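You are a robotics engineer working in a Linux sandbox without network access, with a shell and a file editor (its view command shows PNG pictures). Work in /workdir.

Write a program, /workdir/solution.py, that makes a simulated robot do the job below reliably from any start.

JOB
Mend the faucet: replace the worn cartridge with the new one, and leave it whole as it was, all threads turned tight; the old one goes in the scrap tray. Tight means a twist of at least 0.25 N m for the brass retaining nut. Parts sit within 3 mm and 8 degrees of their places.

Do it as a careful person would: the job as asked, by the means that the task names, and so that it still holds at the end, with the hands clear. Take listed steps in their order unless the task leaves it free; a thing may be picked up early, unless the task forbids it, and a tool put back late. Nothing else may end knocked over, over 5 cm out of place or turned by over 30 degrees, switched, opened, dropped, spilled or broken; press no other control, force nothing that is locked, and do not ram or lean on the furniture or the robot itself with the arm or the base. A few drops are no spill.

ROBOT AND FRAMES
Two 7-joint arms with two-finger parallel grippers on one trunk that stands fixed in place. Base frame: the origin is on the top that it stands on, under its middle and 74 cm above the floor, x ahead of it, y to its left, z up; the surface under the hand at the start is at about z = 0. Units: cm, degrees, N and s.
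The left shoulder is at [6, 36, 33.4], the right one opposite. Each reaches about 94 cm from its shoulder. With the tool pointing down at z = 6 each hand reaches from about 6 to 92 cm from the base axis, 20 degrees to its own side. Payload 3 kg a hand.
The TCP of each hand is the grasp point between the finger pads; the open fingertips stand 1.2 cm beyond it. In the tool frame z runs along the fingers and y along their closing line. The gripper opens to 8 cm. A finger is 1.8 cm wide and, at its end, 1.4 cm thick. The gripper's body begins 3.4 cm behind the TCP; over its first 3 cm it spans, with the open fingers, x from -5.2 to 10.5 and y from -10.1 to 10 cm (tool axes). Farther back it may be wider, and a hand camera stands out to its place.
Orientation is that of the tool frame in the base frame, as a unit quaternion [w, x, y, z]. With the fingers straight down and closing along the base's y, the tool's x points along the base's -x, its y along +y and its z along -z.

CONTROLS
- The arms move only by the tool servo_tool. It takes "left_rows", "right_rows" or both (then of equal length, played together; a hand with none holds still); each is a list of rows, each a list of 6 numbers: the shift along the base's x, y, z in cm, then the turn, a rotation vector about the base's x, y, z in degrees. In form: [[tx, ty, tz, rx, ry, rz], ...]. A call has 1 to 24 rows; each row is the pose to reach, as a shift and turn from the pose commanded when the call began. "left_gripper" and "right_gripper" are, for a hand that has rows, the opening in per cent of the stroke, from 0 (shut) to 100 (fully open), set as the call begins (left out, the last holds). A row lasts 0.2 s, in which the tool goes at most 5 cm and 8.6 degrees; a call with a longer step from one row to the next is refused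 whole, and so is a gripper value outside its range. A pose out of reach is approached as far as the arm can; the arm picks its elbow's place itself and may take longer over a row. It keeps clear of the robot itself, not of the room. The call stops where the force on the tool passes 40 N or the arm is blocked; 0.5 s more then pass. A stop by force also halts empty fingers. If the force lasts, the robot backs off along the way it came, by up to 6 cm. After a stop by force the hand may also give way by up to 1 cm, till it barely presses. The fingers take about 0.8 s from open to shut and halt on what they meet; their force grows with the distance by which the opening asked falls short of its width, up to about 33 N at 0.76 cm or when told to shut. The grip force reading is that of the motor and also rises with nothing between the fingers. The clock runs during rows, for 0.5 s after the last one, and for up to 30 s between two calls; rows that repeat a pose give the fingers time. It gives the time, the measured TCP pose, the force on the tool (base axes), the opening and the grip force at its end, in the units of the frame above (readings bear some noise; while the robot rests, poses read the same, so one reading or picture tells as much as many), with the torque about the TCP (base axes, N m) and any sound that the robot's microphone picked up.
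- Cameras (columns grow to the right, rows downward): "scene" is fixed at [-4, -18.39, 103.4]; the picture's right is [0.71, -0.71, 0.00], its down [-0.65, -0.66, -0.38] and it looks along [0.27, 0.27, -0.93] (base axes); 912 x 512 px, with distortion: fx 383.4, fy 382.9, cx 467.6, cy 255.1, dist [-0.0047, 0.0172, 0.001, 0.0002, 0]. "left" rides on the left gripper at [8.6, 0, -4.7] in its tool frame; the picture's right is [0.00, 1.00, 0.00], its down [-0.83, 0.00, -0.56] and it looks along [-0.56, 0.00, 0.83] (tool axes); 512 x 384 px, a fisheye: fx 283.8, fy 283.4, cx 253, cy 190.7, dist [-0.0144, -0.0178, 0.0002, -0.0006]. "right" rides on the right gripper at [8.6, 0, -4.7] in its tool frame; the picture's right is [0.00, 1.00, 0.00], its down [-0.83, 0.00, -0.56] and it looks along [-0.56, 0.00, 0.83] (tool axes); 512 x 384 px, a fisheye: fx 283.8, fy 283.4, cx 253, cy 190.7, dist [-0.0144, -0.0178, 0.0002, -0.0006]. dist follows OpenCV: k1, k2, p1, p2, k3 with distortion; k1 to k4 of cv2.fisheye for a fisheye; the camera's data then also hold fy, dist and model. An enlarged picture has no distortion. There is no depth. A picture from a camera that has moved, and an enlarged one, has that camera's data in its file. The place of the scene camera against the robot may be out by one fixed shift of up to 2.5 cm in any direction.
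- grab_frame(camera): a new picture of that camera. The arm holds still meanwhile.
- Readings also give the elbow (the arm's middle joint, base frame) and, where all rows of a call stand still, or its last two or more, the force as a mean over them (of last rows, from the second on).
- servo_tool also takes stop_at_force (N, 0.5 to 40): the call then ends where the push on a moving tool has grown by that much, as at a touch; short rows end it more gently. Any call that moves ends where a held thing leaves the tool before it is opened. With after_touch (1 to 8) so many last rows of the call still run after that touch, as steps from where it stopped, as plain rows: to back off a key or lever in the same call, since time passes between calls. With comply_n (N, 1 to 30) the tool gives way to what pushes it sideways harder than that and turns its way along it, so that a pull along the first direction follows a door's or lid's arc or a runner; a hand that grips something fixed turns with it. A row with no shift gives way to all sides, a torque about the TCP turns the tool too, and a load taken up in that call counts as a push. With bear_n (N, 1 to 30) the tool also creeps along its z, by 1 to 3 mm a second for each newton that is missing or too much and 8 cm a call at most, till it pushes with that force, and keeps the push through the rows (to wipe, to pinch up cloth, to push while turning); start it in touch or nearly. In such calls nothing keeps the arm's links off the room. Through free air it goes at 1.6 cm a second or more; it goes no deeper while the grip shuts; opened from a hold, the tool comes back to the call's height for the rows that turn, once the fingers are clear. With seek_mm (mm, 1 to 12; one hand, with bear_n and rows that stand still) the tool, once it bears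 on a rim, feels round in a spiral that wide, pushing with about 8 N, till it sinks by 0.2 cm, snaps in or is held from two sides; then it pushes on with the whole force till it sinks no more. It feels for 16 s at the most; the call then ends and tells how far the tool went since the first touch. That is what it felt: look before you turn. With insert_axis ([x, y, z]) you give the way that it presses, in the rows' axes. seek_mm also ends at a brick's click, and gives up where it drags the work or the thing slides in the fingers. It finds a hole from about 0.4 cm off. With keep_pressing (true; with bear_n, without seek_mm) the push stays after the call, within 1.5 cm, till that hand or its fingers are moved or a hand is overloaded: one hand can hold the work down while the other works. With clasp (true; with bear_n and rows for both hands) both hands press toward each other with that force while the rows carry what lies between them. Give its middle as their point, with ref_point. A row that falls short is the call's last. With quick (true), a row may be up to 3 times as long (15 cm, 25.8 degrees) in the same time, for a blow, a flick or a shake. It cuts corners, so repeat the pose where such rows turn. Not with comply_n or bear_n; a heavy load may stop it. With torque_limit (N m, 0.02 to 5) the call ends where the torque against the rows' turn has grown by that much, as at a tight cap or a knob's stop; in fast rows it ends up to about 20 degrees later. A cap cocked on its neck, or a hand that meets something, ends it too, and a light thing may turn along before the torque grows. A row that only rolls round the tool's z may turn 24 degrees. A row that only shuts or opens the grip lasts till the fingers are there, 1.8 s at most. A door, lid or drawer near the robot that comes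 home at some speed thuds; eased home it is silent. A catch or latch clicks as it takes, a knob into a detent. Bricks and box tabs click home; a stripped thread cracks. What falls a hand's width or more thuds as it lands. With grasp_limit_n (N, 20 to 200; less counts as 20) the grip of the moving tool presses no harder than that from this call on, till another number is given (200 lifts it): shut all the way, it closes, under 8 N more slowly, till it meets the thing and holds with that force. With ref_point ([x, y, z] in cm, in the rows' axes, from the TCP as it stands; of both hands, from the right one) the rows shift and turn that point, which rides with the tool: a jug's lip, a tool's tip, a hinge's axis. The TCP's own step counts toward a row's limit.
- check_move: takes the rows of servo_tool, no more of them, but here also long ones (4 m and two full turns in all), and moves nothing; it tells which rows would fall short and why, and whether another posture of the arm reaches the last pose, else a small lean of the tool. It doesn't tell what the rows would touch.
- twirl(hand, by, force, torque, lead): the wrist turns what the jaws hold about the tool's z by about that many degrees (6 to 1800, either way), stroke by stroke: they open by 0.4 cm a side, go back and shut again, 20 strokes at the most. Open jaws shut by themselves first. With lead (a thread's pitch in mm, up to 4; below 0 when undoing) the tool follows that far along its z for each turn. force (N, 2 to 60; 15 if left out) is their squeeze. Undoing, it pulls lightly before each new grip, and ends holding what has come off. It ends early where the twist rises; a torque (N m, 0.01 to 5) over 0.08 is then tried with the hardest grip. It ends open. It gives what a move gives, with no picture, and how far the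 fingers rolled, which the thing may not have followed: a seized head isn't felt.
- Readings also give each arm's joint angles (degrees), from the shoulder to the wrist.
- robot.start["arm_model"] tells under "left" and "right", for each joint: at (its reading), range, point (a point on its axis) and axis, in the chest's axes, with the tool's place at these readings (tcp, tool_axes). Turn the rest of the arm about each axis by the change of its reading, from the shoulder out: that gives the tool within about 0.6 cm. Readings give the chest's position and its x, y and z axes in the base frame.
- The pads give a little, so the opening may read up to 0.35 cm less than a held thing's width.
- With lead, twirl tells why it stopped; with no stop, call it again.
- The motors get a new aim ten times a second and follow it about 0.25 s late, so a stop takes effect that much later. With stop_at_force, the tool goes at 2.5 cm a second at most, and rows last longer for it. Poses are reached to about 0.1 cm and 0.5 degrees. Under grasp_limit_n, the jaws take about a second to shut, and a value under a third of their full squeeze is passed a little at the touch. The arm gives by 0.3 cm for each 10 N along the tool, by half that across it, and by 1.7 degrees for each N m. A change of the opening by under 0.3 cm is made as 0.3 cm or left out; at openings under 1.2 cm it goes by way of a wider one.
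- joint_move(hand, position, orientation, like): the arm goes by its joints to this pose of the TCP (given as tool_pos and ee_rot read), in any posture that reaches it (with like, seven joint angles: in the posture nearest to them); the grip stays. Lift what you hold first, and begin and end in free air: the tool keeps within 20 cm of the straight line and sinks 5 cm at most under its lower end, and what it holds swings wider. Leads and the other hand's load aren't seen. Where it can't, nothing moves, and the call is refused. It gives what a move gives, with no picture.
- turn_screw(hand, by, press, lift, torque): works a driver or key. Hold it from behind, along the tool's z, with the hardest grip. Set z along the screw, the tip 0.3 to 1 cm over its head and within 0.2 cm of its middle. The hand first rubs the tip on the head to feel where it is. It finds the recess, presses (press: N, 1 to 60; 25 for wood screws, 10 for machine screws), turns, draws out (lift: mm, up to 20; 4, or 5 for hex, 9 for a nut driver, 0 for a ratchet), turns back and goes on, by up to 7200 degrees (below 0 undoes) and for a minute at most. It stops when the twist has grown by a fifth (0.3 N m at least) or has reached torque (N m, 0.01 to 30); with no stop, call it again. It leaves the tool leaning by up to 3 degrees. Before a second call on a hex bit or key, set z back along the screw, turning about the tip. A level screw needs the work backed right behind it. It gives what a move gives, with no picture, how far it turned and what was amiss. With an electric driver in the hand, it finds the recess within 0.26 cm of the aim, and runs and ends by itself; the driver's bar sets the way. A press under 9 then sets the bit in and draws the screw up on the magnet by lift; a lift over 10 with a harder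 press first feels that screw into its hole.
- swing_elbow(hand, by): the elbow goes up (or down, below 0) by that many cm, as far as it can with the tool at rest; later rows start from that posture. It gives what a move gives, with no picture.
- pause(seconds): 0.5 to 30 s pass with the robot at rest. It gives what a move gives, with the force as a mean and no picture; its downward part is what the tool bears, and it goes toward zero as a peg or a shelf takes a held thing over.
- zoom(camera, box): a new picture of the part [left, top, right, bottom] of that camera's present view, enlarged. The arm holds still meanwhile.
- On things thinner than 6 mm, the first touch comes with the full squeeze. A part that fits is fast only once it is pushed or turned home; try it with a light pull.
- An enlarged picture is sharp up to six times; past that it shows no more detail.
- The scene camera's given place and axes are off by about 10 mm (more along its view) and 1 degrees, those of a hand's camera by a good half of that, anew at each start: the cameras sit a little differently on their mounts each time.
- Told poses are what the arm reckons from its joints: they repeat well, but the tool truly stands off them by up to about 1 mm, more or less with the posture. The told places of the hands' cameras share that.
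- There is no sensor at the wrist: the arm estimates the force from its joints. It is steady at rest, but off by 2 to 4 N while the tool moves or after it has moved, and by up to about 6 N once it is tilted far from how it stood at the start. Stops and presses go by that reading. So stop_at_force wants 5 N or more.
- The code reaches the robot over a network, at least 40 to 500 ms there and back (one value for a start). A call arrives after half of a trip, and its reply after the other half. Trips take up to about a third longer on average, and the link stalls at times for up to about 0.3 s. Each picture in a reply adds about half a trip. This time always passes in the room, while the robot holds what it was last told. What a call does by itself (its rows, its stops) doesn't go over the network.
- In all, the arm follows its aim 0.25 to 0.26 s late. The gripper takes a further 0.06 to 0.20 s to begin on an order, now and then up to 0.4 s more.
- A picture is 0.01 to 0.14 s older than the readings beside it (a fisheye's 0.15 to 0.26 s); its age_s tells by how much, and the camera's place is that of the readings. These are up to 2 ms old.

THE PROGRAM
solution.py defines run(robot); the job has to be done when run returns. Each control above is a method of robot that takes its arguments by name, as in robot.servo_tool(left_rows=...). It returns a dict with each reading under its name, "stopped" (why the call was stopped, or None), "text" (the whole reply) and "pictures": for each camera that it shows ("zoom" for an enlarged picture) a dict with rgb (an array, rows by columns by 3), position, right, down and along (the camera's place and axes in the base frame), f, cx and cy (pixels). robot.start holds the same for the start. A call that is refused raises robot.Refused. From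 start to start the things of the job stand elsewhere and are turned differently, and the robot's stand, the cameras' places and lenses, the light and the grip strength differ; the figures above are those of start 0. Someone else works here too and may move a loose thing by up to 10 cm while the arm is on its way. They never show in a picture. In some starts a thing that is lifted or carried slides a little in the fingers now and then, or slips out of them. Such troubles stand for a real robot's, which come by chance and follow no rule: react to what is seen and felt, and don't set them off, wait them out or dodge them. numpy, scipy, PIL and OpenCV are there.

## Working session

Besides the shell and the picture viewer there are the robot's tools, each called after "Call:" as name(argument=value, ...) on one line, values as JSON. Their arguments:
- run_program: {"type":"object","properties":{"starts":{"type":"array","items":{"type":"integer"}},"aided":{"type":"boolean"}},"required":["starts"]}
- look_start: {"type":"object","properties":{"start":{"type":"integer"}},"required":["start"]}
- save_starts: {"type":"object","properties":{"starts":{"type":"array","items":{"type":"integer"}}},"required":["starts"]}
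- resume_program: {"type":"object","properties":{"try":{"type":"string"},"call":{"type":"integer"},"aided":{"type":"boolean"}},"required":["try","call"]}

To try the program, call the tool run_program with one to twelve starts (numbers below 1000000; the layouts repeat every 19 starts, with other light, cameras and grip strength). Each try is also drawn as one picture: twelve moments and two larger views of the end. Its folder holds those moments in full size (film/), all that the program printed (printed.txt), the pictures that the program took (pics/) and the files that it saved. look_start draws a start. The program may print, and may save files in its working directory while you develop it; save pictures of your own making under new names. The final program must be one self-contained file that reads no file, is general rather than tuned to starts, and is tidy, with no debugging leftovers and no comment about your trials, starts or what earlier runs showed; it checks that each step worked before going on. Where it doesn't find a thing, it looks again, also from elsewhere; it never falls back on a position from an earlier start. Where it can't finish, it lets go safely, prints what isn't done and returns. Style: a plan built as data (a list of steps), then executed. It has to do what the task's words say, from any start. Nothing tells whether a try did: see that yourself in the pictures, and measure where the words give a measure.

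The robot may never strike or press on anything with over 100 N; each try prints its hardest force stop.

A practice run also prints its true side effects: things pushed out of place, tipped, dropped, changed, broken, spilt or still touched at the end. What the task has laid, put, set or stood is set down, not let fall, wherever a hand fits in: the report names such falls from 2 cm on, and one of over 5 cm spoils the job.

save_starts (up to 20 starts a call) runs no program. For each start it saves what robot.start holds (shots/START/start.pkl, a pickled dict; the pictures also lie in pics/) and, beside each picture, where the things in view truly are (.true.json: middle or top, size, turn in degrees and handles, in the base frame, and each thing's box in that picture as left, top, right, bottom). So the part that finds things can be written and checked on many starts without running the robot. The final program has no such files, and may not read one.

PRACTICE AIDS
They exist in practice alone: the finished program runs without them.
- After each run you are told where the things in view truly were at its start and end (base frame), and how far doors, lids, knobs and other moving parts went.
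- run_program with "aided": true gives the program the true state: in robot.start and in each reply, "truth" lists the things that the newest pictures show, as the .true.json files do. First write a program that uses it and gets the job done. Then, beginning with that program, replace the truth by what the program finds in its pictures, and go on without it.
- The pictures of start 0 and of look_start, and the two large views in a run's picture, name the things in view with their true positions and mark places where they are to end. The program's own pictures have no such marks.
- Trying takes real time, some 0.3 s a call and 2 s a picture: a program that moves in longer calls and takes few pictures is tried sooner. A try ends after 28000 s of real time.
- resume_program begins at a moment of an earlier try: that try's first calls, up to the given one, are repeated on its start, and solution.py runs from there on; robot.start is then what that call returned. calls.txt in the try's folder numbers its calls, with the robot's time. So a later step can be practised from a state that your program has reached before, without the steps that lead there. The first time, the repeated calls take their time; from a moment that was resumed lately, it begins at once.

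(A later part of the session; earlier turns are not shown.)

```bash
cd /workdir && wc -l src/*.py && cat src/a_head.py src/b_geom.py src/d_things.py
```

```text
   14 src/a_head.py
  211 src/b_geom.py
  195 src/c_vision.py
  116 src/d_things.py
  233 src/e_arm.py
  116 src/f_routes.py
  203 src/g_eyes.py
  137 src/h_grasps.py
  308 src/i_job.py
 1533 total
"""Replace the faucet's worn cartridge.

The parts are known by their shapes. The hand cameras are calibrated on the dots of the lever, every part is
found and measured in their pictures before it is gripped and again in the fingers, and every move is
checked against a model of the room and by the robot's own reach test.
"""
from collections import namedtuple
from functools import lru_cache
from itertools import islice, product

import cv2
import numpy as np
from scipy.optimize import least_squares
from scipy.spatial.transform import Rotation


# ---------------------------------------------------------------- poses and shapes (cm, degrees)

UP = np.array([0.0, 0.0, 1.0])


def vec(*values):
    return np.array(values, float)


def unit(v):
    return v / np.maximum(np.linalg.norm(v, axis=-1, keepdims=True), 1e-9)


def turn(rx=0.0, ry=0.0, rz=0.0):
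    return Rotation.from_rotvec([rx, ry, rz], degrees=True).as_matrix()


def turn_of(matrix):
    return Rotation.from_matrix(matrix).as_rotvec(degrees=True)


def bearing(v):
    return float(np.degrees(np.arctan2(v[1], v[0])))


def wrap(angle, period=360.0):
    return (angle + period / 2) % period - period / 2


class Pose:
    """A rigid placement: the place p and the matrix R of the axes."""

    def __init__(self, p=(0, 0, 0), R=None):
        self.p = np.array(p, float)
        self.R = np.eye(3) if R is None else np.array(R, float)

    def __mul__(self, other):
        return Pose(self(other.p), self.R @ other.R)

    def __call__(self, points):
        return np.asarray(points, float) @ self.R.T + self.p

    def local(self, points):
        return (np.asarray(points, float) - self.p) @ self.R

    def inverse(self):
        return Pose(-self.p @ self.R, self.R.T)

    def moved(self, shift):
        return Pose(self.p + shift, self.R)

    @property
    def yaw(self):
        return bearing(self.R[:, 0])

    @property
    def lean(self):
        return float(np.degrees(np.arccos(np.clip(self.R[2, 2], -1, 1))))


def spread(a, b, pitch):
    """Points at about the given pitch on the line from a to b, and the line's direction at each."""
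    count = max(1, int(np.linalg.norm(b - a) / pitch))
    share = (np.arange(count)[:, None] + 0.5) / count
    return a + share * (b - a), np.tile(unit(b - a), (count, 1))


def joined(pairs):
    return tuple(np.concatenate(column) for column in zip(*pairs))


class Lathe:
    """A body turned about the z axis of its frame, round or with flat sides.

    The section is the polygon of its (radius, z) corners, given anticlockwise.
    """

    def __init__(self, *section, sides=0, frame=None):
        self.corners = np.array(section, float)
        self.runs = np.roll(self.corners, -1, axis=0) - self.corners
        self.outward = unit(self.runs)[:, ::-1] * [1, -1]
        self.surface = 2 * self.corners[:, 0] + self.runs[:, 0] > 0
        self.sides, self.frame = sides, frame or Pose()

    def gap(self, points):
        """About how far the points lie outside of it (below 0: inside)."""
        q = self.frame.local(points)
        r, z = np.hypot(q[..., 0], q[..., 1]), q[..., 2]
        if self.sides:
            half = np.pi / self.sides
            r = r * np.cos(np.arctan2(q[..., 1], q[..., 0]) % (2 * half) - half) / np.cos(half)
        nearest, inside = np.full(r.shape, np.inf), np.zeros(r.shape, bool)
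        for (r0, z0), (dr, dz) in zip(self.corners[self.surface], self.runs[self.surface]):
            share = np.clip(((r - r0) * dr + (z - z0) * dz) / (dr * dr + dz * dz), 0, 1)
            nearest = np.minimum(nearest, (r - r0 - share * dr) ** 2 + (z - z0 - share * dz) ** 2)
            if dz:
                inside ^= ((z0 > z) != (z0 + dz > z)) & (r < r0 + (z - z0) * dr / dz)
        return np.where(inside, -1, 1) * np.sqrt(nearest)

    def rim(self, radius, z, pitch):
        a = np.linspace(0, 2 * np.pi, self.sides or max(8, int(2 * np.pi * radius / pitch)), endpoint=False)
        points = np.c_[radius * np.cos(a), radius * np.sin(a), np.full(len(a), z)]
        if self.sides:
            return joined(spread(c, d, pitch) for c, d in zip(points, np.roll(points, -1, axis=0)))
        return points, np.c_[-np.sin(a), np.cos(a), 0 * a]

    def edges(self, eye, pitch):
        """Points and directions of its sharp rims and of its outline as seen from the eye."""
        eye, found = self.frame.local(eye), []
        away = np.hypot(eye[0], eye[1])
        for i, ((r, z), (dr, dz)) in enumerate(zip(self.corners, self.runs)):
            if r:
                points, along = self.rim(r, z, pitch)
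                sight = np.c_[points[:, :2] @ eye[:2] / r - r, eye[2] - points[:, 2]]
                before, after = self.outward[i - 1], self.outward[i]
                keep = (before @ after < 0.6) | ((sight @ before > 0) != (sight @ after > 0))
                found.append((points[keep], along[keep]))
            level = r + dr * (eye[2] - z) / dz if self.surface[i] and dz > 0 else np.inf
            for side in (-1, 1) if abs(level) < away else ():
                a = np.arctan2(eye[1], eye[0]) + side * np.arccos(level / away)
                if self.sides:
                    a = np.round(a * self.sides / (2 * np.pi)) * 2 * np.pi / self.sides
                out = vec(np.cos(a), np.sin(a), 0)
                found.append(spread(r * out + z * UP, (r + dr) * out + (z + dz) * UP, pitch))
        points, along = joined(found)
        return self.frame(points), along @ self.frame.R.T

    def skin(self, pitch):
        """Points all over its surface."""
        rims = [self.rim(max(r, 0.01), z, pitch)[0] for corner, run in zip(self.corners[self.surface], self.runs[self.surface])
                for r, z in np.linspace(corner, corner + run, 2 + int(np.linalg.norm(run) / pitch))[:-1]]
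        return self.frame(np.concatenate(rims))


def tube(z0, z1, radius, bore=0.0, **more):
    return Lathe((bore, z0), (radius, z0), (radius, z1), (bore, z1), **more)


def rod(a, b, radius):
    across = np.cross(UP, unit(b - a))
    tip = np.degrees(np.arccos(unit(b - a)[2]))
    return tube(0, np.linalg.norm(b - a), radius, frame=Pose(a, turn(*unit(across) * tip)))


class Box:
    """A block between two corners, in a frame of its own."""

    def __init__(self, low, high, frame=None):
        low, high = vec(*low), vec(*high)
        self.half = abs(high - low) / 2
        self.frame = (frame or Pose()) * Pose((low + high) / 2)

    def gap(self, points):
        d = abs(self.frame.local(points)) - self.half
        return np.linalg.norm(np.maximum(d, 0), axis=-1) + np.minimum(d.max(axis=-1), 0)

    def edges(self, eye, pitch):
        found = []
        for axis, s, t in product(range(3), (-1, 1), (-1, 1)):
            ends = [self.frame(np.roll([e, s, t], axis) * self.half) for e in (-1, 1)]
            found.append(spread(*ends, pitch))
        return joined(found)

    def skin(self, pitch):
        grid = np.array(list(product(*(np.linspace(-h, h, 2 + int(2 * h / pitch)) for h in self.half))))
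        return self.frame(grid[np.isclose(abs(grid), self.half).any(axis=1)])


class Shape:
    """Pieces that make up one rigid thing; its skin is a cloud of points on them."""

    def __init__(self, *pieces, pitch=0.6):
        self.pieces = pieces
        self.skin = np.concatenate([piece.skin(pitch) for piece in pieces])
        self.low, self.high = self.skin.min(axis=0), self.skin.max(axis=0)


Solid = namedtuple("Solid", "shape pose")


def gap_to(solids, points, limit=5.0):
    """The distance of each point from the nearest of the solids, up to the limit."""
    gaps = np.full(np.shape(points)[:-1], float(limit))
    for shape, pose in solids:
        q = pose.local(points)
        near = ((q > shape.low - limit) & (q < shape.high + limit)).all(axis=-1)
        if near.any():
            gaps[near] = np.min([gaps[near]] + [piece.gap(q[near]) for piece in shape.pieces], axis=0)
    return gaps


def in_sight(points, eye, solids):
    """Which of the points none of the solids hides from the eye."""
    centre, seen = points.mean(axis=0), np.ones(len(points), bool)
    radius = np.linalg.norm(points - centre, axis=1).max() + 1
    steps = np.r_[np.arange(0.06, 0.7, 0.08), np.arange(0.7, 6, 0.25), np.arange(6, np.linalg.norm(eye - centre), 0.8)]
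    core = centre + unit(eye - centre) * steps[:, None]
    for solid in solids:
        near = steps[gap_to([solid], core, radius) < radius]
        if len(near) and seen.any():
            rays = points[seen, None] + unit(eye - points[seen])[:, None] * near[:, None]
            seen[seen] = (gap_to([solid], rays, 0.05) > -0.015).all(axis=1)
    return seen


def grid(span, step):
    """The points of a square grid about the origin, as rows of x, y and 0."""
    line = np.arange(-round(span / step), round(span / step) + 1) * step
    return np.stack([*np.meshgrid(line, line), np.zeros((len(line), len(line)))], axis=-1).reshape(-1, 3)


# ---------------------------------------------------------------- the things
# A part's frame has its origin in the middle of its underside and, once it is seated, the faucet's axes.

RED, BLUE, GREEN = (0.83, -0.11), (-0.29, 0.31), (-0.59, -0.53)
BRASS, BROWN, WOOD = (0.24, -0.55), (0.26, -0.3), (0.18, -0.33)

LEVER = Shape(Lathe((0, 0), (1.9, 0), (1.9, 1.85), (1.82, 2.08), (1.6, 2.2), (0, 2.2)),
              Box((-8.4, -0.62, 1.3), (-1.7, 0.62, 2.15)),
              *(tube(2.1, 2.21, 0.275, frame=Pose((0, y, 0))) for y in (-0.6, 0.6)))
DOME = Shape(Lathe((2.75, 0), (3.0, 0), (3.0, 2.17), (2.85, 2.55), (2.5, 2.9), (2.0, 3.1), (1.33, 3.1), (1.33, 2.8),
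                   (2.0, 2.8), (2.75, 2.2)))
NUT = Shape(Lathe((2.3, 0), (2.63, 0), (2.63, 2.5), (1.3, 2.5), (1.3, 2.1), (2.3, 2.1), sides=12))
RING = Shape(tube(0, 1.0, 1.82, 1.22))
TAB = Box((-2.15, -0.25, 1.75), (-1.6, 0.25, 2.3))
CARTRIDGE = Shape(tube(0, 2.6, 1.76), tube(2.6, 4.7, 1.16), Box((-0.5, -0.5, 4.7), (0.5, 0.5, 6.8)), TAB)
BLOCK = Box((-4.75, -7.5, 0), (4.75, 7.5, 2))
FAUCET = Shape(BLOCK, tube(2, 2.3, 3.22), tube(2.3, 8.4, 2.56), rod(vec(0, 0, 6.5), vec(8.1, -20.1, 10.7), 1.1),
               Box((-1, -9.5, 0), (1, 9.5, 0.4)))
BARREL = Shape(tube(8.4, 10.7, 2.25, 1.81), Box((-2.23, -0.35, 10.15), (-1.8, 0.35, 10.7)))
TRAY_FLOOR = Box((-5, -6, 0), (5, 6, 0.4))
TRAY = Shape(TRAY_FLOOR, *(Box((5 * s, -6, 0), (4.7 * s, 6, 3)) for s in (-1, 1)),
             *(Box((-5, 6 * s, 0), (5, 5.7 * s, 3)) for s in (-1, 1)))
PAGE = Pose((-9.65, 0, 0), turn(ry=30))
LEAFLET = Shape(Box((0, -21, 0), (0.02, 21, 30.6), PAGE), pitch=3)
ROUND_LEAFLET = Shape(Box((-0.7, -22, -1), (5, 22, 31.5), PAGE), Box((0, -22, 0), (10.5, 22, 18)), pitch=9)
WALLS = Shape(Box((48, -80, 0), (70, 80, 120)), Box((-50, 61, 0), (70, 80, 120)), pitch=99)
DOTS_HEIGHT, DOTS_APART, DOT_AREA = 16.1, 1.2, 0.24
THREAD_PITCH_MM = 1.5

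UPRIGHT, ON_SIDE, UPSIDE_DOWN = turn(), turn(rx=90), turn(rx=180)

# z: the TCP's height on the upright part; middle: where to hold it otherwise; flats: the turns that the
# fingers may have about it, if it isn't round there; shoulder: the height of a wider piece below.
Grip = namedtuple("Grip", "z middle width flats shoulder", defaults=(None, 0))
STEM, NECK = Grip(6.1, 5.9, 1.0, (0, 90, 180, 270), 4.7), Grip(4.0, 3.7, 2.3, None, 2.6)

# repeat: the turn after which it looks the same (0: round); ways: how it can lie; seat: its height in the faucet;
# mouth: the height at which it meets the close fit; guide: the thing that it is lined up with.
Kind = namedtuple("Kind", "shape colour repeat ways seat mouth guide grips", defaults=(None,) * 4)
KINDS = {
    "lever": Kind(LEVER, None, 360, (UPRIGHT, UPSIDE_DOWN, ON_SIDE, ON_SIDE.T), 13.9, 15.3, "dome",
                  [Grip(1.4, 0.9, 3.8, (180, 210, 150, 0, 30, 330))]),
    "dome": Kind(DOME, None, 0, (UPRIGHT, UPSIDE_DOWN, ON_SIDE), 10.4, 12.5, "nut", [Grip(1.8, 1.1, 6.0)]),
    "nut": Kind(NUT, BRASS, 30, (UPRIGHT, UPSIDE_DOWN, ON_SIDE @ turn(rz=15)), 10.0, 11.2, "barrel",
                [Grip(2.2, 1.2, 5.15, range(15, 360, 30))]),
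    "ring": Kind(RING, GREEN, 0, (UPRIGHT, ON_SIDE), 11.1, 13.2, "new cartridge", [Grip(1.42, 0.5, 3.6)]),
    "worn cartridge": Kind(CARTRIDGE, BROWN, 360, (UPRIGHT, turn(ry=90)), 8.5, 10.7, "barrel", [STEM, NECK]),
    "new cartridge": Kind(CARTRIDGE, BLUE, 360, (UPRIGHT, turn(ry=90)), 8.5, 10.7, "barrel", [STEM, NECK]),
    "faucet": Kind(FAUCET, WOOD, 360, (UPRIGHT,)),
    "barrel": Kind(BARREL, BRASS, 360, (UPRIGHT,)),
    "tray": Kind(TRAY, RED, 180, (UPRIGHT,)),
    "leaflet": Kind(LEAFLET, None, 360, (UPRIGHT,)),
}
STACK = ("worn cartridge", "ring", "nut", "dome", "lever")


def middle_of(shape):
    return (shape.low + shape.high) / 2 * UP


def resting(shape, R):
    """The shape turned by R, with its middle over the origin and its lowest point at height 0."""
    return Pose(-R @ middle_of(shape) * [1, 1, 0] - UP * (shape.skin @ R[2]).min(), R)


def rests(kind, way, step):
    """The poses of a thing that lies that way, turned in steps that move its ends by about the given one."""
    pose = resting(kind.shape, way)
    period = kind.repeat if abs(way[2, 2]) > 0.5 else 360
    radius = np.linalg.norm(pose(kind.shape.skin)[:, :2], axis=1).max()
    count = max(1, int(np.ceil(np.radians(period) * radius / (3 * step))))
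    return [Pose(R=turn(rz=period * k / count)) * pose for k in range(count)]


class Room:
    """What stands on the bench, as far as it is known, and the robot's own fixed parts."""

    def __init__(self):
        foot = Shape(tube(0, 7, 4.5), Box((-13, -2.8, 6.5), (7.4, 2.8, 9.2)), pitch=3)
        pole = Shape(rod(9 * UP, vec(-16.5, 0, 89), 2.2), pitch=3)
        base = Shape(Box((-15, -9, 0), (7.2, 9, 2.5)), tube(0, 40, 7), pitch=3)
        self.fixed = [Solid(shape, Pose()) for shape in (foot, pole)]
        self.fixed += [Solid(base, Pose((6, y, 0))) for y in (-36, 36)]
        self.poses = {}

    def solid(self, name):
        return Solid(ROUND_LEAFLET if name == "leaflet" else KINDS[name].shape, self.poses[name])

    def solids(self, *without):
        walls = [Solid(WALLS, Pose(self.poses["faucet"].p))] if "faucet" in self.poses else []
        return self.fixed + walls + [self.solid(name) for name in self.poses if name not in without]

    def middle(self, name):
        return self.poses[name](middle_of(KINDS[name].shape))

    def ground(self, places):
        """The height of what a part would lie on at each place."""
        heights = np.zeros(len(places))
        for name, slab in (("faucet", BLOCK), ("tray", TRAY_FLOOR)):
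            if name in self.poses:
                over = slab.gap(self.poses[name].local(places) * [1, 1, 0] + 0.2 * UP) < 0
                heights[over] = 2 * slab.half[2]
        return heights

    def seat(self, name):
        return self.poses["faucet"].moved(KINDS[name].seat * UP)

    def on_faucet(self, name):
        offset = self.middle(name) - self.poses["faucet"].p
        return np.hypot(*offset[:2]) < 2.5 and offset[2] > 8

    def in_tray(self, name):
        points = self.poses["tray"].local(self.poses[name](KINDS[name].shape.skin))
        return (abs(points[:, :2]) < TRAY_FLOOR.half[:2] + 0.3).all() and points[:, 2].min() < 1.2
```

```bash
cd /workdir && cat src/e_arm.py src/f_routes.py
```

```text
# ---------------------------------------------------------------- the arms

DOWN = turn(ry=180)
HIGH = 38.0
HAND = Shape(Box((-1.9, -10.1, -5.5), (1.9, 10.1, -3.5)), Box((-3.0, -10.3, -10.4), (3.0, 10.3, -5.5)),
             Box((7.6, -1.4, -7.8), (10.7, 1.4, -4.2)), Box((3, -0.6, -9.8), (8, 0.6, -6)),
             Box((-5.2, -1.8, -8.8), (-3, 1.8, -4.7)), pitch=1.0)
WRIST = Shape(tube(-28, -10.4, 5.0), Box((-3.3, -9.5, -16), (3.3, 9.5, -10.4)), pitch=2.0)
FOREARM = Shape(tube(-5.5, 12.5, 5, frame=Pose(R=turn(rx=-90))), Box((-4, 3, -11), (4, 11.5, 0)),
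                Box((-4, -3, -18), (4, 9.5, -11)), tube(-30, -18, 6), pitch=3)
ELBOW = Shape(tube(-11, 11, 6.5, frame=Pose(R=turn(rx=90))), pitch=4)

# Each link as its offset across and its length along the arm; the ranges of the joints, less a margin.
UPPER_ARM, LOWER_ARM, TOOL_LINK = (8.25, 31.6), (-8.25, 38.4), (-8.8, 20.7)
LOWEST, HIGHEST = vec(-158, -94, -158, 40, -150, -28, -202), vec(158, 94, 158, 171, 150, 172, 112)
MIDDLE = (LOWEST + HIGHEST) / 2
CM_PER_DEGREE = vec(1.0, 1.0, 1.0, 0.8, 0.4, 0.5, 0.25)


class Setback(Exception):
    """Something didn't go as it should; the step may be tried again."""


class Refusal(Setback):
    """The robot wouldn't do what was asked, and nothing has moved."""


@lru_cache(maxsize=None)
def fingers(width):
    return Shape(*(box for s in (-1, 1) for box in (
        Box((-0.9, s * width / 2, -0.8), (0.9, s * (width / 2 + 1.4), 1.2)),
        Box((-1.1, s * (width / 2 + 0.8), -3.5), (1.1, s * (width / 2 + 2.6), -0.8)))))


def tilt_between(a, b):
    """The shortest turn from the direction a to the direction b, as a rotation vector."""
    return unit(np.cross(a, b)) * np.degrees(np.arccos(np.clip(a @ b, -1, 1)))


def corner(a, b, opposite):
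    """The angle between two sides of a triangle, in radians."""
    return np.arccos(np.clip((a * a + b * b - opposite * opposite) / (2 * a * b), -1, 1))


def dense(way, step, degrees=8.0):
    """The poses after the way's first one, on straight lines through its others, in steps no longer than given."""
    poses = []
    for a, b in zip(way, way[1:]):
        shift, swing = b.p - a.p, turn_of(b.R @ a.R.T)
        count = max(1, int(np.ceil(max(np.linalg.norm(shift) / step, np.linalg.norm(swing) / degrees))))
        poses += [Pose(a.p + share * shift, turn(*(share * swing)) @ a.R) for share in np.arange(1, count + 1) / count]
    return poses


class Arm:
    """One arm with its gripper and camera. It keeps its pose, and the pose of what it holds in the tool frame."""

    def __init__(self, robot, side):
        self.robot, self.side = robot, side
        self.sign = 1 if side == "right" else -1
        self.shoulder = vec(6, -36 * self.sign, 33.4)
        self.rest = Pose((45, -46 if side == "right" else 38, HIGH + 2), turn(rz=45 * self.sign) @ DOWN)
        self.wide = View(robot.start["pictures"][side])
        self.mount, self.grey, self.lenses = Pose(), (0, 0), []
        self.held = self.grasp = self.gripped = self.exit = None
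        self.read(robot.start)
        self.pose = self.measured
        self.place_lens(self.wide.told)

    def read(self, reply):
        self.reply = reply
        self.width, self.angles = reply[self.side + "_width"], vec(*reply[self.side + "_joint angles"])
        w, x, y, z = reply[self.side + "_ee_rot"]
        self.measured = Pose(reply[self.side + "_tool_pos"], Rotation.from_quat([x, y, z, w]).as_matrix())

    def place_lens(self, told):
        """Average the camera's told place on the tool; from it, a picture tells the tool's pose without noise."""
        self.lenses.append(self.measured.inverse() * told)
        self.lens = Pose(np.mean([lens.p for lens in self.lenses], axis=0),
                         Rotation.from_matrix([lens.R for lens in self.lenses]).mean().as_matrix())

    def look(self, point=None, radius=None):
        """A picture, once the arm has settled; with a point, an enlarged one of what lies within the radius about it."""
        self.order(self.robot.pause, seconds=0.5)
        if point is None:
            picture = self.robot.grab_frame(camera=self.side)["pictures"][self.side]
        else:
            self.wide.pose = self.pose * self.lens * self.mount
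            half = np.clip(radius * self.wide.scale(point), 43, 180)
            centre = np.clip(self.wide.project(point), half, self.wide.size - 1 - half)
            box = np.r_[centre - half, centre + half].tolist()
            picture = self.robot.zoom(camera=self.side, box=box)["pictures"]["zoom"]
        self.place_lens(camera_of(picture))
        self.pose = camera_of(picture) * self.lens.inverse()
        own = [Solid(fingers(round(self.width, 1)), self.pose), Solid(Shape(HAND.pieces[0], pitch=9), self.pose)]
        return View(picture, self.mount, self.grey, own + ([self.load()] if self.held else []))

    def load(self):
        return Solid(KINDS[self.held].shape, self.pose * self.grasp)

    def holds(self):
        return self.held is not None and self.width > self.gripped - 0.5

    def links(self, angles):
        """The frames of the elbow, of the forearm at the wrist, and of the tool at these joint angles."""
        j1, j2, j3, j4, j5, j6, j7 = angles * self.sign ** np.arange(1, 8)
        upper_arm = Pose(self.shoulder, turn(rz=j1) @ turn(ry=j2) @ turn(rz=j3))
        elbow = upper_arm * Pose((UPPER_ARM[0], 0, UPPER_ARM[1]), turn(ry=j4))
        wrist = elbow * Pose((LOWER_ARM[0], 0, LOWER_ARM[1]), turn(rz=j5))
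        return elbow, wrist, wrist * Pose(R=turn(ry=j6)) * Pose((TOOL_LINK[0], 0, TOOL_LINK[1]), turn(rz=j7))

    def joints(self, pose):
        """The joint angles that reach the pose with the elbow on top, or None. The last joint's range is scanned."""
        j7 = np.radians(np.arange(LOWEST[6], HIGHEST[6]))
        cos, sin = np.cos(j7)[:, None], self.sign * np.sin(j7)[:, None]
        x6, y6, z6 = cos * pose.R[:, 0] - sin * pose.R[:, 1], sin * pose.R[:, 0] + cos * pose.R[:, 1], pose.R[:, 2]
        out = pose.p - TOOL_LINK[0] * x6 - TOOL_LINK[1] * z6 - self.shoulder
        span, upper, lower = np.linalg.norm(out, axis=1), np.hypot(*UPPER_ARM), np.hypot(*LOWER_ARM)
        j1, slope = np.arctan2(out[:, 1], out[:, 0]), np.arccos(out[:, 2] / span)
        j2 = slope - corner(span, upper, lower) - np.arctan2(*UPPER_ARM)
        j24 = slope + corner(span, lower, upper) - np.arctan2(*LOWER_ARM)
        y4 = np.c_[-np.sin(j1), np.cos(j1), 0 * j1]
        z4 = np.c_[np.cos(j1) * np.sin(j24), np.sin(j1) * np.sin(j24), np.cos(j24)]
        j5 = np.arctan2((np.cross(y4, y6) * z4).sum(axis=1), (y4 * y6).sum(axis=1))
        j6 = np.arctan2(-(x6 * z4).sum(axis=1), z4 @ z6)
        angles = np.degrees(np.c_[self.sign * j1, j2, 0 * j1, j24 - j2, self.sign * j5, j6, j7])
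        skew = (y6 * z4).sum(axis=1)
        fits = (skew[:-1] * skew[1:] <= 0) & ((angles >= LOWEST) & (angles <= HIGHEST)).all(axis=1)[:-1]
        return min(angles[:-1][fits], key=lambda found: abs(found[4]), default=None)

    def strain(self, pose):
        """How awkward the pose is for the arm: 0 if it is easy, infinite if it is out of reach."""
        angles = self.joints(pose)
        if angles is None:
            return np.inf
        margins = np.minimum(angles - LOWEST, HIGHEST - angles)
        return max(0, 12 - margins[3]) / 3 + max(0, 45 - margins[6]) / 20 + max(0, abs(angles[4]) - 60) / 20

    def swing(self, pose):
        """How far the joint that has to turn most is from the pose."""
        angles = self.joints(pose)
        return np.inf if angles is None else abs(angles - self.angles).max()

    def body(self, frames, width, load=None):
        """Points on the arm with its links at these frames, and on the load, which is a solid in the tool frame."""
        elbow, wrist, tool = frames
        cloud = [fingers(round(width, 1)).skin, HAND.skin, WRIST.skin] + ([load.pose(load.shape.skin)] if load else [])
        return np.r_[tool(np.concatenate(cloud)), wrist(FOREARM.skin * [1, self.sign, 1]), elbow(ELBOW.skin)]

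    def body_at(self, pose, width):
        angles = self.joints(pose)
        return None if angles is None else self.body((*self.links(angles)[:2], pose), width)

    def passage(self, stations, step):
        """The frames of the links as the joints go from station to station, about every step cm, or None."""
        ends = [self.angles if pose is self.pose else self.joints(pose) for pose in stations]
        if any(end is None for end in ends):
            return None
        return [self.links(angles) for a, b in zip(ends, ends[1:])
                for angles in np.linspace(a, b, 2 + int(np.max(abs(b - a) * CM_PER_DEGREE) / step))[1:]]

    def at_rest(self):
        """The resting arm as a solid."""
        points = [self.shoulder, *(frame.p for frame in self.links(self.joints(self.rest)))]
        return Solid(Shape(*(rod(a, b, 10) for a, b in zip(points, points[1:])), pitch=9), Pose())

    def rows(self, poses):
        rows, swing = [], np.zeros(3)
        for pose in poses:
            short = turn_of(pose.R @ self.pose.R.T)
            long = short - 360 * unit(short)
            swing = short if np.linalg.norm(short - swing) <= np.linalg.norm(long - swing) else long
            rows.append(np.r_[pose.p - self.pose.p, swing].tolist())
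        return {self.side + "_rows": rows}

    def reaches(self, stations):
        """Whether the robot itself finds room for the arm all the way through the stations."""
        poses = [tool for _, _, tool in self.passage([self.pose, *stations], 22)]
        poses = poses[::-1 - len(poses) // 25][::-1]
        try:
            return "every row is in reach" in self.robot.check_move(**self.rows(poses))["text"]
        except self.robot.Refused:
            return False

    def order(self, control, **arguments):
        """Call one of the robot's controls and take the pose from its readings."""
        try:
            self.read(control(**arguments))
        except self.robot.Refused as refusal:
            raise Refusal(f"the robot refused: {refusal}") from refusal
        self.pose = self.measured
        if self.held and not self.holds():
            raise Setback(f"the {self.held} slipped out of the fingers")
        return self.reply

    def move(self, way, step=2.0, touch=None):
        """Follow the way. With touch (N), stop at a contact, and tell whether there was one."""
        poses = dense([self.pose, *way, way[-1]], step)
        guard = {"stop_at_force": touch} if touch else {}
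        for first in range(0, len(poses), 22):
            rows = poses[first:first + 22]
            reply = self.order(self.robot.servo_tool, **self.rows(rows), **guard)
            if reply["stopped"] and touch:
                return True
            miss = np.linalg.norm(self.measured.p - rows[-1].p)
            if reply["stopped"] or miss > 2 or "out of reach" in reply["text"] and miss > 0.5:
                raise Setback(f"the {self.side} arm fell short: {reply['stopped'] or 'out of reach'}")
            self.pose = rows[-1] if miss < 0.3 else self.measured
        return False

    def sweep(self, pose):
        """Go to the pose by the joints, so that the elbow ends on top; if that is refused, servo along the same arc."""
        x, y, z, w = Rotation.from_matrix(pose.R).as_quat().tolist()
        try:
            stopped = self.order(self.robot.joint_move, hand=self.side, position=pose.p.tolist(),
                                 orientation=[w, x, y, z], like=self.joints(pose).tolist())["stopped"]
        except Refusal:
            stopped = self.move([tool for _, _, tool in self.passage([self.pose, pose], 6)][:-1] + [pose], 3.0, 15)
        if stopped:
            raise Setback(f"the {self.side} arm was stopped on its way")

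    def open(self, width):
        """Set the opening; 0 shuts the fingers on what lies between them."""
        pose = self.pose
        self.order(self.robot.servo_tool, **self.rows([pose]), **{self.side + "_gripper": min(100.0, width * 12.5)})
        self.pose = pose

    def press(self, force, seek=None):
        """Push down with that force; with seek (mm), feel round for the hole first."""
        options = {"seek_mm": seek, "insert_axis": [0, 0, -1]} if seek else {}
        return self.order(self.robot.servo_tool, **self.rows([self.pose] * 8), bear_n=force, **options)


# ---------------------------------------------------------------- ways through the room

ROOMY, WIDE, NARROW = 2.4, 1.1, 0.25
TO_LIFT, TO_SET_DOWN = -0.4, 0.5


class Pilot:
    """Leads one arm at a time through the room, while the other one rests at its side."""

    def __init__(self, robot, room):
        self.room = room
        self.arms = [Arm(robot, side) for side in ("right", "left")]
        self.neighbour = dict(zip(self.arms, (arm.at_rest() for arm in reversed(self.arms))))

    def clearance(self, arm, points, *without):
        """How near the points of an arm come to anything; none at all counts as touching."""
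        if points is None:
            return 0.0
        return min(gap_to([self.neighbour[arm], *self.room.solids(*without)], points, 2.5).min(), points[:, 2].min() + 0.13)

    def route(self, arm, start, goal, width, load=None):
        """The stations of a way that keeps clear of everything, if need be by way of the middle; or None."""
        way = self.hop(arm, start, goal, width, load)
        if way is None:
            middle = Pose(self.room.poses["faucet"].p + vec(4, 0, 28), turn(rz=90 * arm.sign) @ DOWN)
            first = self.hop(arm, start, middle, width, load)
            second = first and self.hop(arm, middle, goal, width, load)
            way = second and first + second
        return way

    def hop(self, arm, start, goal, width, load):
        """The stations of a low way up, across and down, or None. A tight start may be left, if it gets no tighter."""
        def gap(*stations):
            frames = arm.passage(stations, 2.0)
            return self.clearance(arm, frames and np.concatenate([arm.body(links, width, load) for links in frames]))

        least = min(WIDE - 0.3, gap(start, start) - 0.1)
        best, way = WIDE - 0.4, None
        for height in (0, *np.arange(min(start.p[2], goal.p[2]) + 3, HIGH, 4), HIGH):
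            up, over = (pose.moved((height - pose.p[2]) * UP) if height > pose.p[2] + 0.5 else pose for pose in (start, goal))
            across = gap(up, over)
            if across > best + 0.1 and gap(over, goal) > WIDE - 0.3 and gap(start, up) > least:
                best, way = across, [pose for pose in dict.fromkeys([up, over, goal]) if pose is not start]
            if best > ROOMY - 0.1:
                break
        return way

    def shaft(self, arm, pose, width, name, grasp, leeway):
        """The pose in free air from which the hand goes straight in to that one, or None if there is no room.

        On one of the two ways the fingers are open, and on the other they bring the part, which needs the leeway.
        """
        shape = KINDS[name].shape
        around = [Solid(shape, pose * grasp)]
        threaded = np.linalg.norm((pose * grasp).p[:2] - self.room.poses["faucet"].p[:2]) < 2.5
        for out in [UP] + ([] if threaded or pose.R[2, 2] < -0.97 else [-pose.R[:, 2]]):
            for rise in np.arange(0, 24, 1.0):
                here = pose.moved(rise * out)
                hand = arm.body_at(here, width)
                gap = self.clearance(arm, hand, name)
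                if gap < NARROW:
                    break
                free = gap_to(around, hand).min()
                carried = gap_to(self.room.solids(name), (here * grasp)(shape.skin), 2.5).min()
                if free < 0.15 or (rise and carried < leeway and not threaded):
                    break
                if rise >= 4 and min(gap, carried, free) > WIDE:
                    return here
        return None

    def use(self, arm):
        if arm is not self.arm:
            self.withdraw()
            self.arm = arm

    def withdraw(self):
        if np.linalg.norm(self.arm.pose.p - self.arm.rest.p) > 1 and not self.travel(self.arm.rest):
            raise Setback(f"the {self.arm.side} arm finds no way back")

    def travel(self, goal):
        """Go to the goal if there is a way that the arm can follow; tell whether it went."""
        arm = self.arm
        load = Solid(KINDS[arm.held].shape, arm.grasp) if arm.held else None
        way = self.route(arm, arm.pose, goal, arm.width, load)
        if way is None or not arm.reaches(way):
            return False
        for station in way:
            arm.sweep(station)
        return True

    def viewpoint(self, arm, point, distance, slant, yaw):
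        """The upright tool pose whose camera sees the point from that distance and slant, on the side set by yaw."""
        R = turn(rz=yaw) @ DOWN
        eye = point + distance * turn(rz=yaw) @ turn(ry=-slant) @ UP
        return Pose(eye - R @ arm.lens.p, R)

    def face(self, point, distance, slant, name=None, unlike=()):
        """Bring a camera to see the point, from another side than the poses in unlike; tell whether one got there."""
        choices = []
        for arm, further, yaw in product(self.arms, (0, 8, 16), range(0, 360, 30)):
            pose = self.viewpoint(arm, point, distance + further, slant, yaw)
            alike = sum(np.linalg.norm(turn_of(pose.R @ other.R.T)) < 80 for other in unlike)
            choices.append((arm.strain(pose) + arm.swing(pose) / 120 + further / 3 + 3 * (arm is not self.arm) + 6 * alike, arm, pose))
        targets = point + grid(1.5, 1.5)
        targets = targets[gap_to(self.room.solids(name), targets) > 0.1]
        for cost, arm, pose in sorted(choices, key=lambda choice: choice[0]):
            if cost == np.inf or self.clearance(arm, arm.body_at(pose, arm.width)) < WIDE:
                continue
            if not len(targets) or in_sight(targets, (pose * arm.lens).p, self.room.solids(name)).mean() > 0.75:
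                self.use(arm)
                if self.travel(pose):
                    return True
        return False
```

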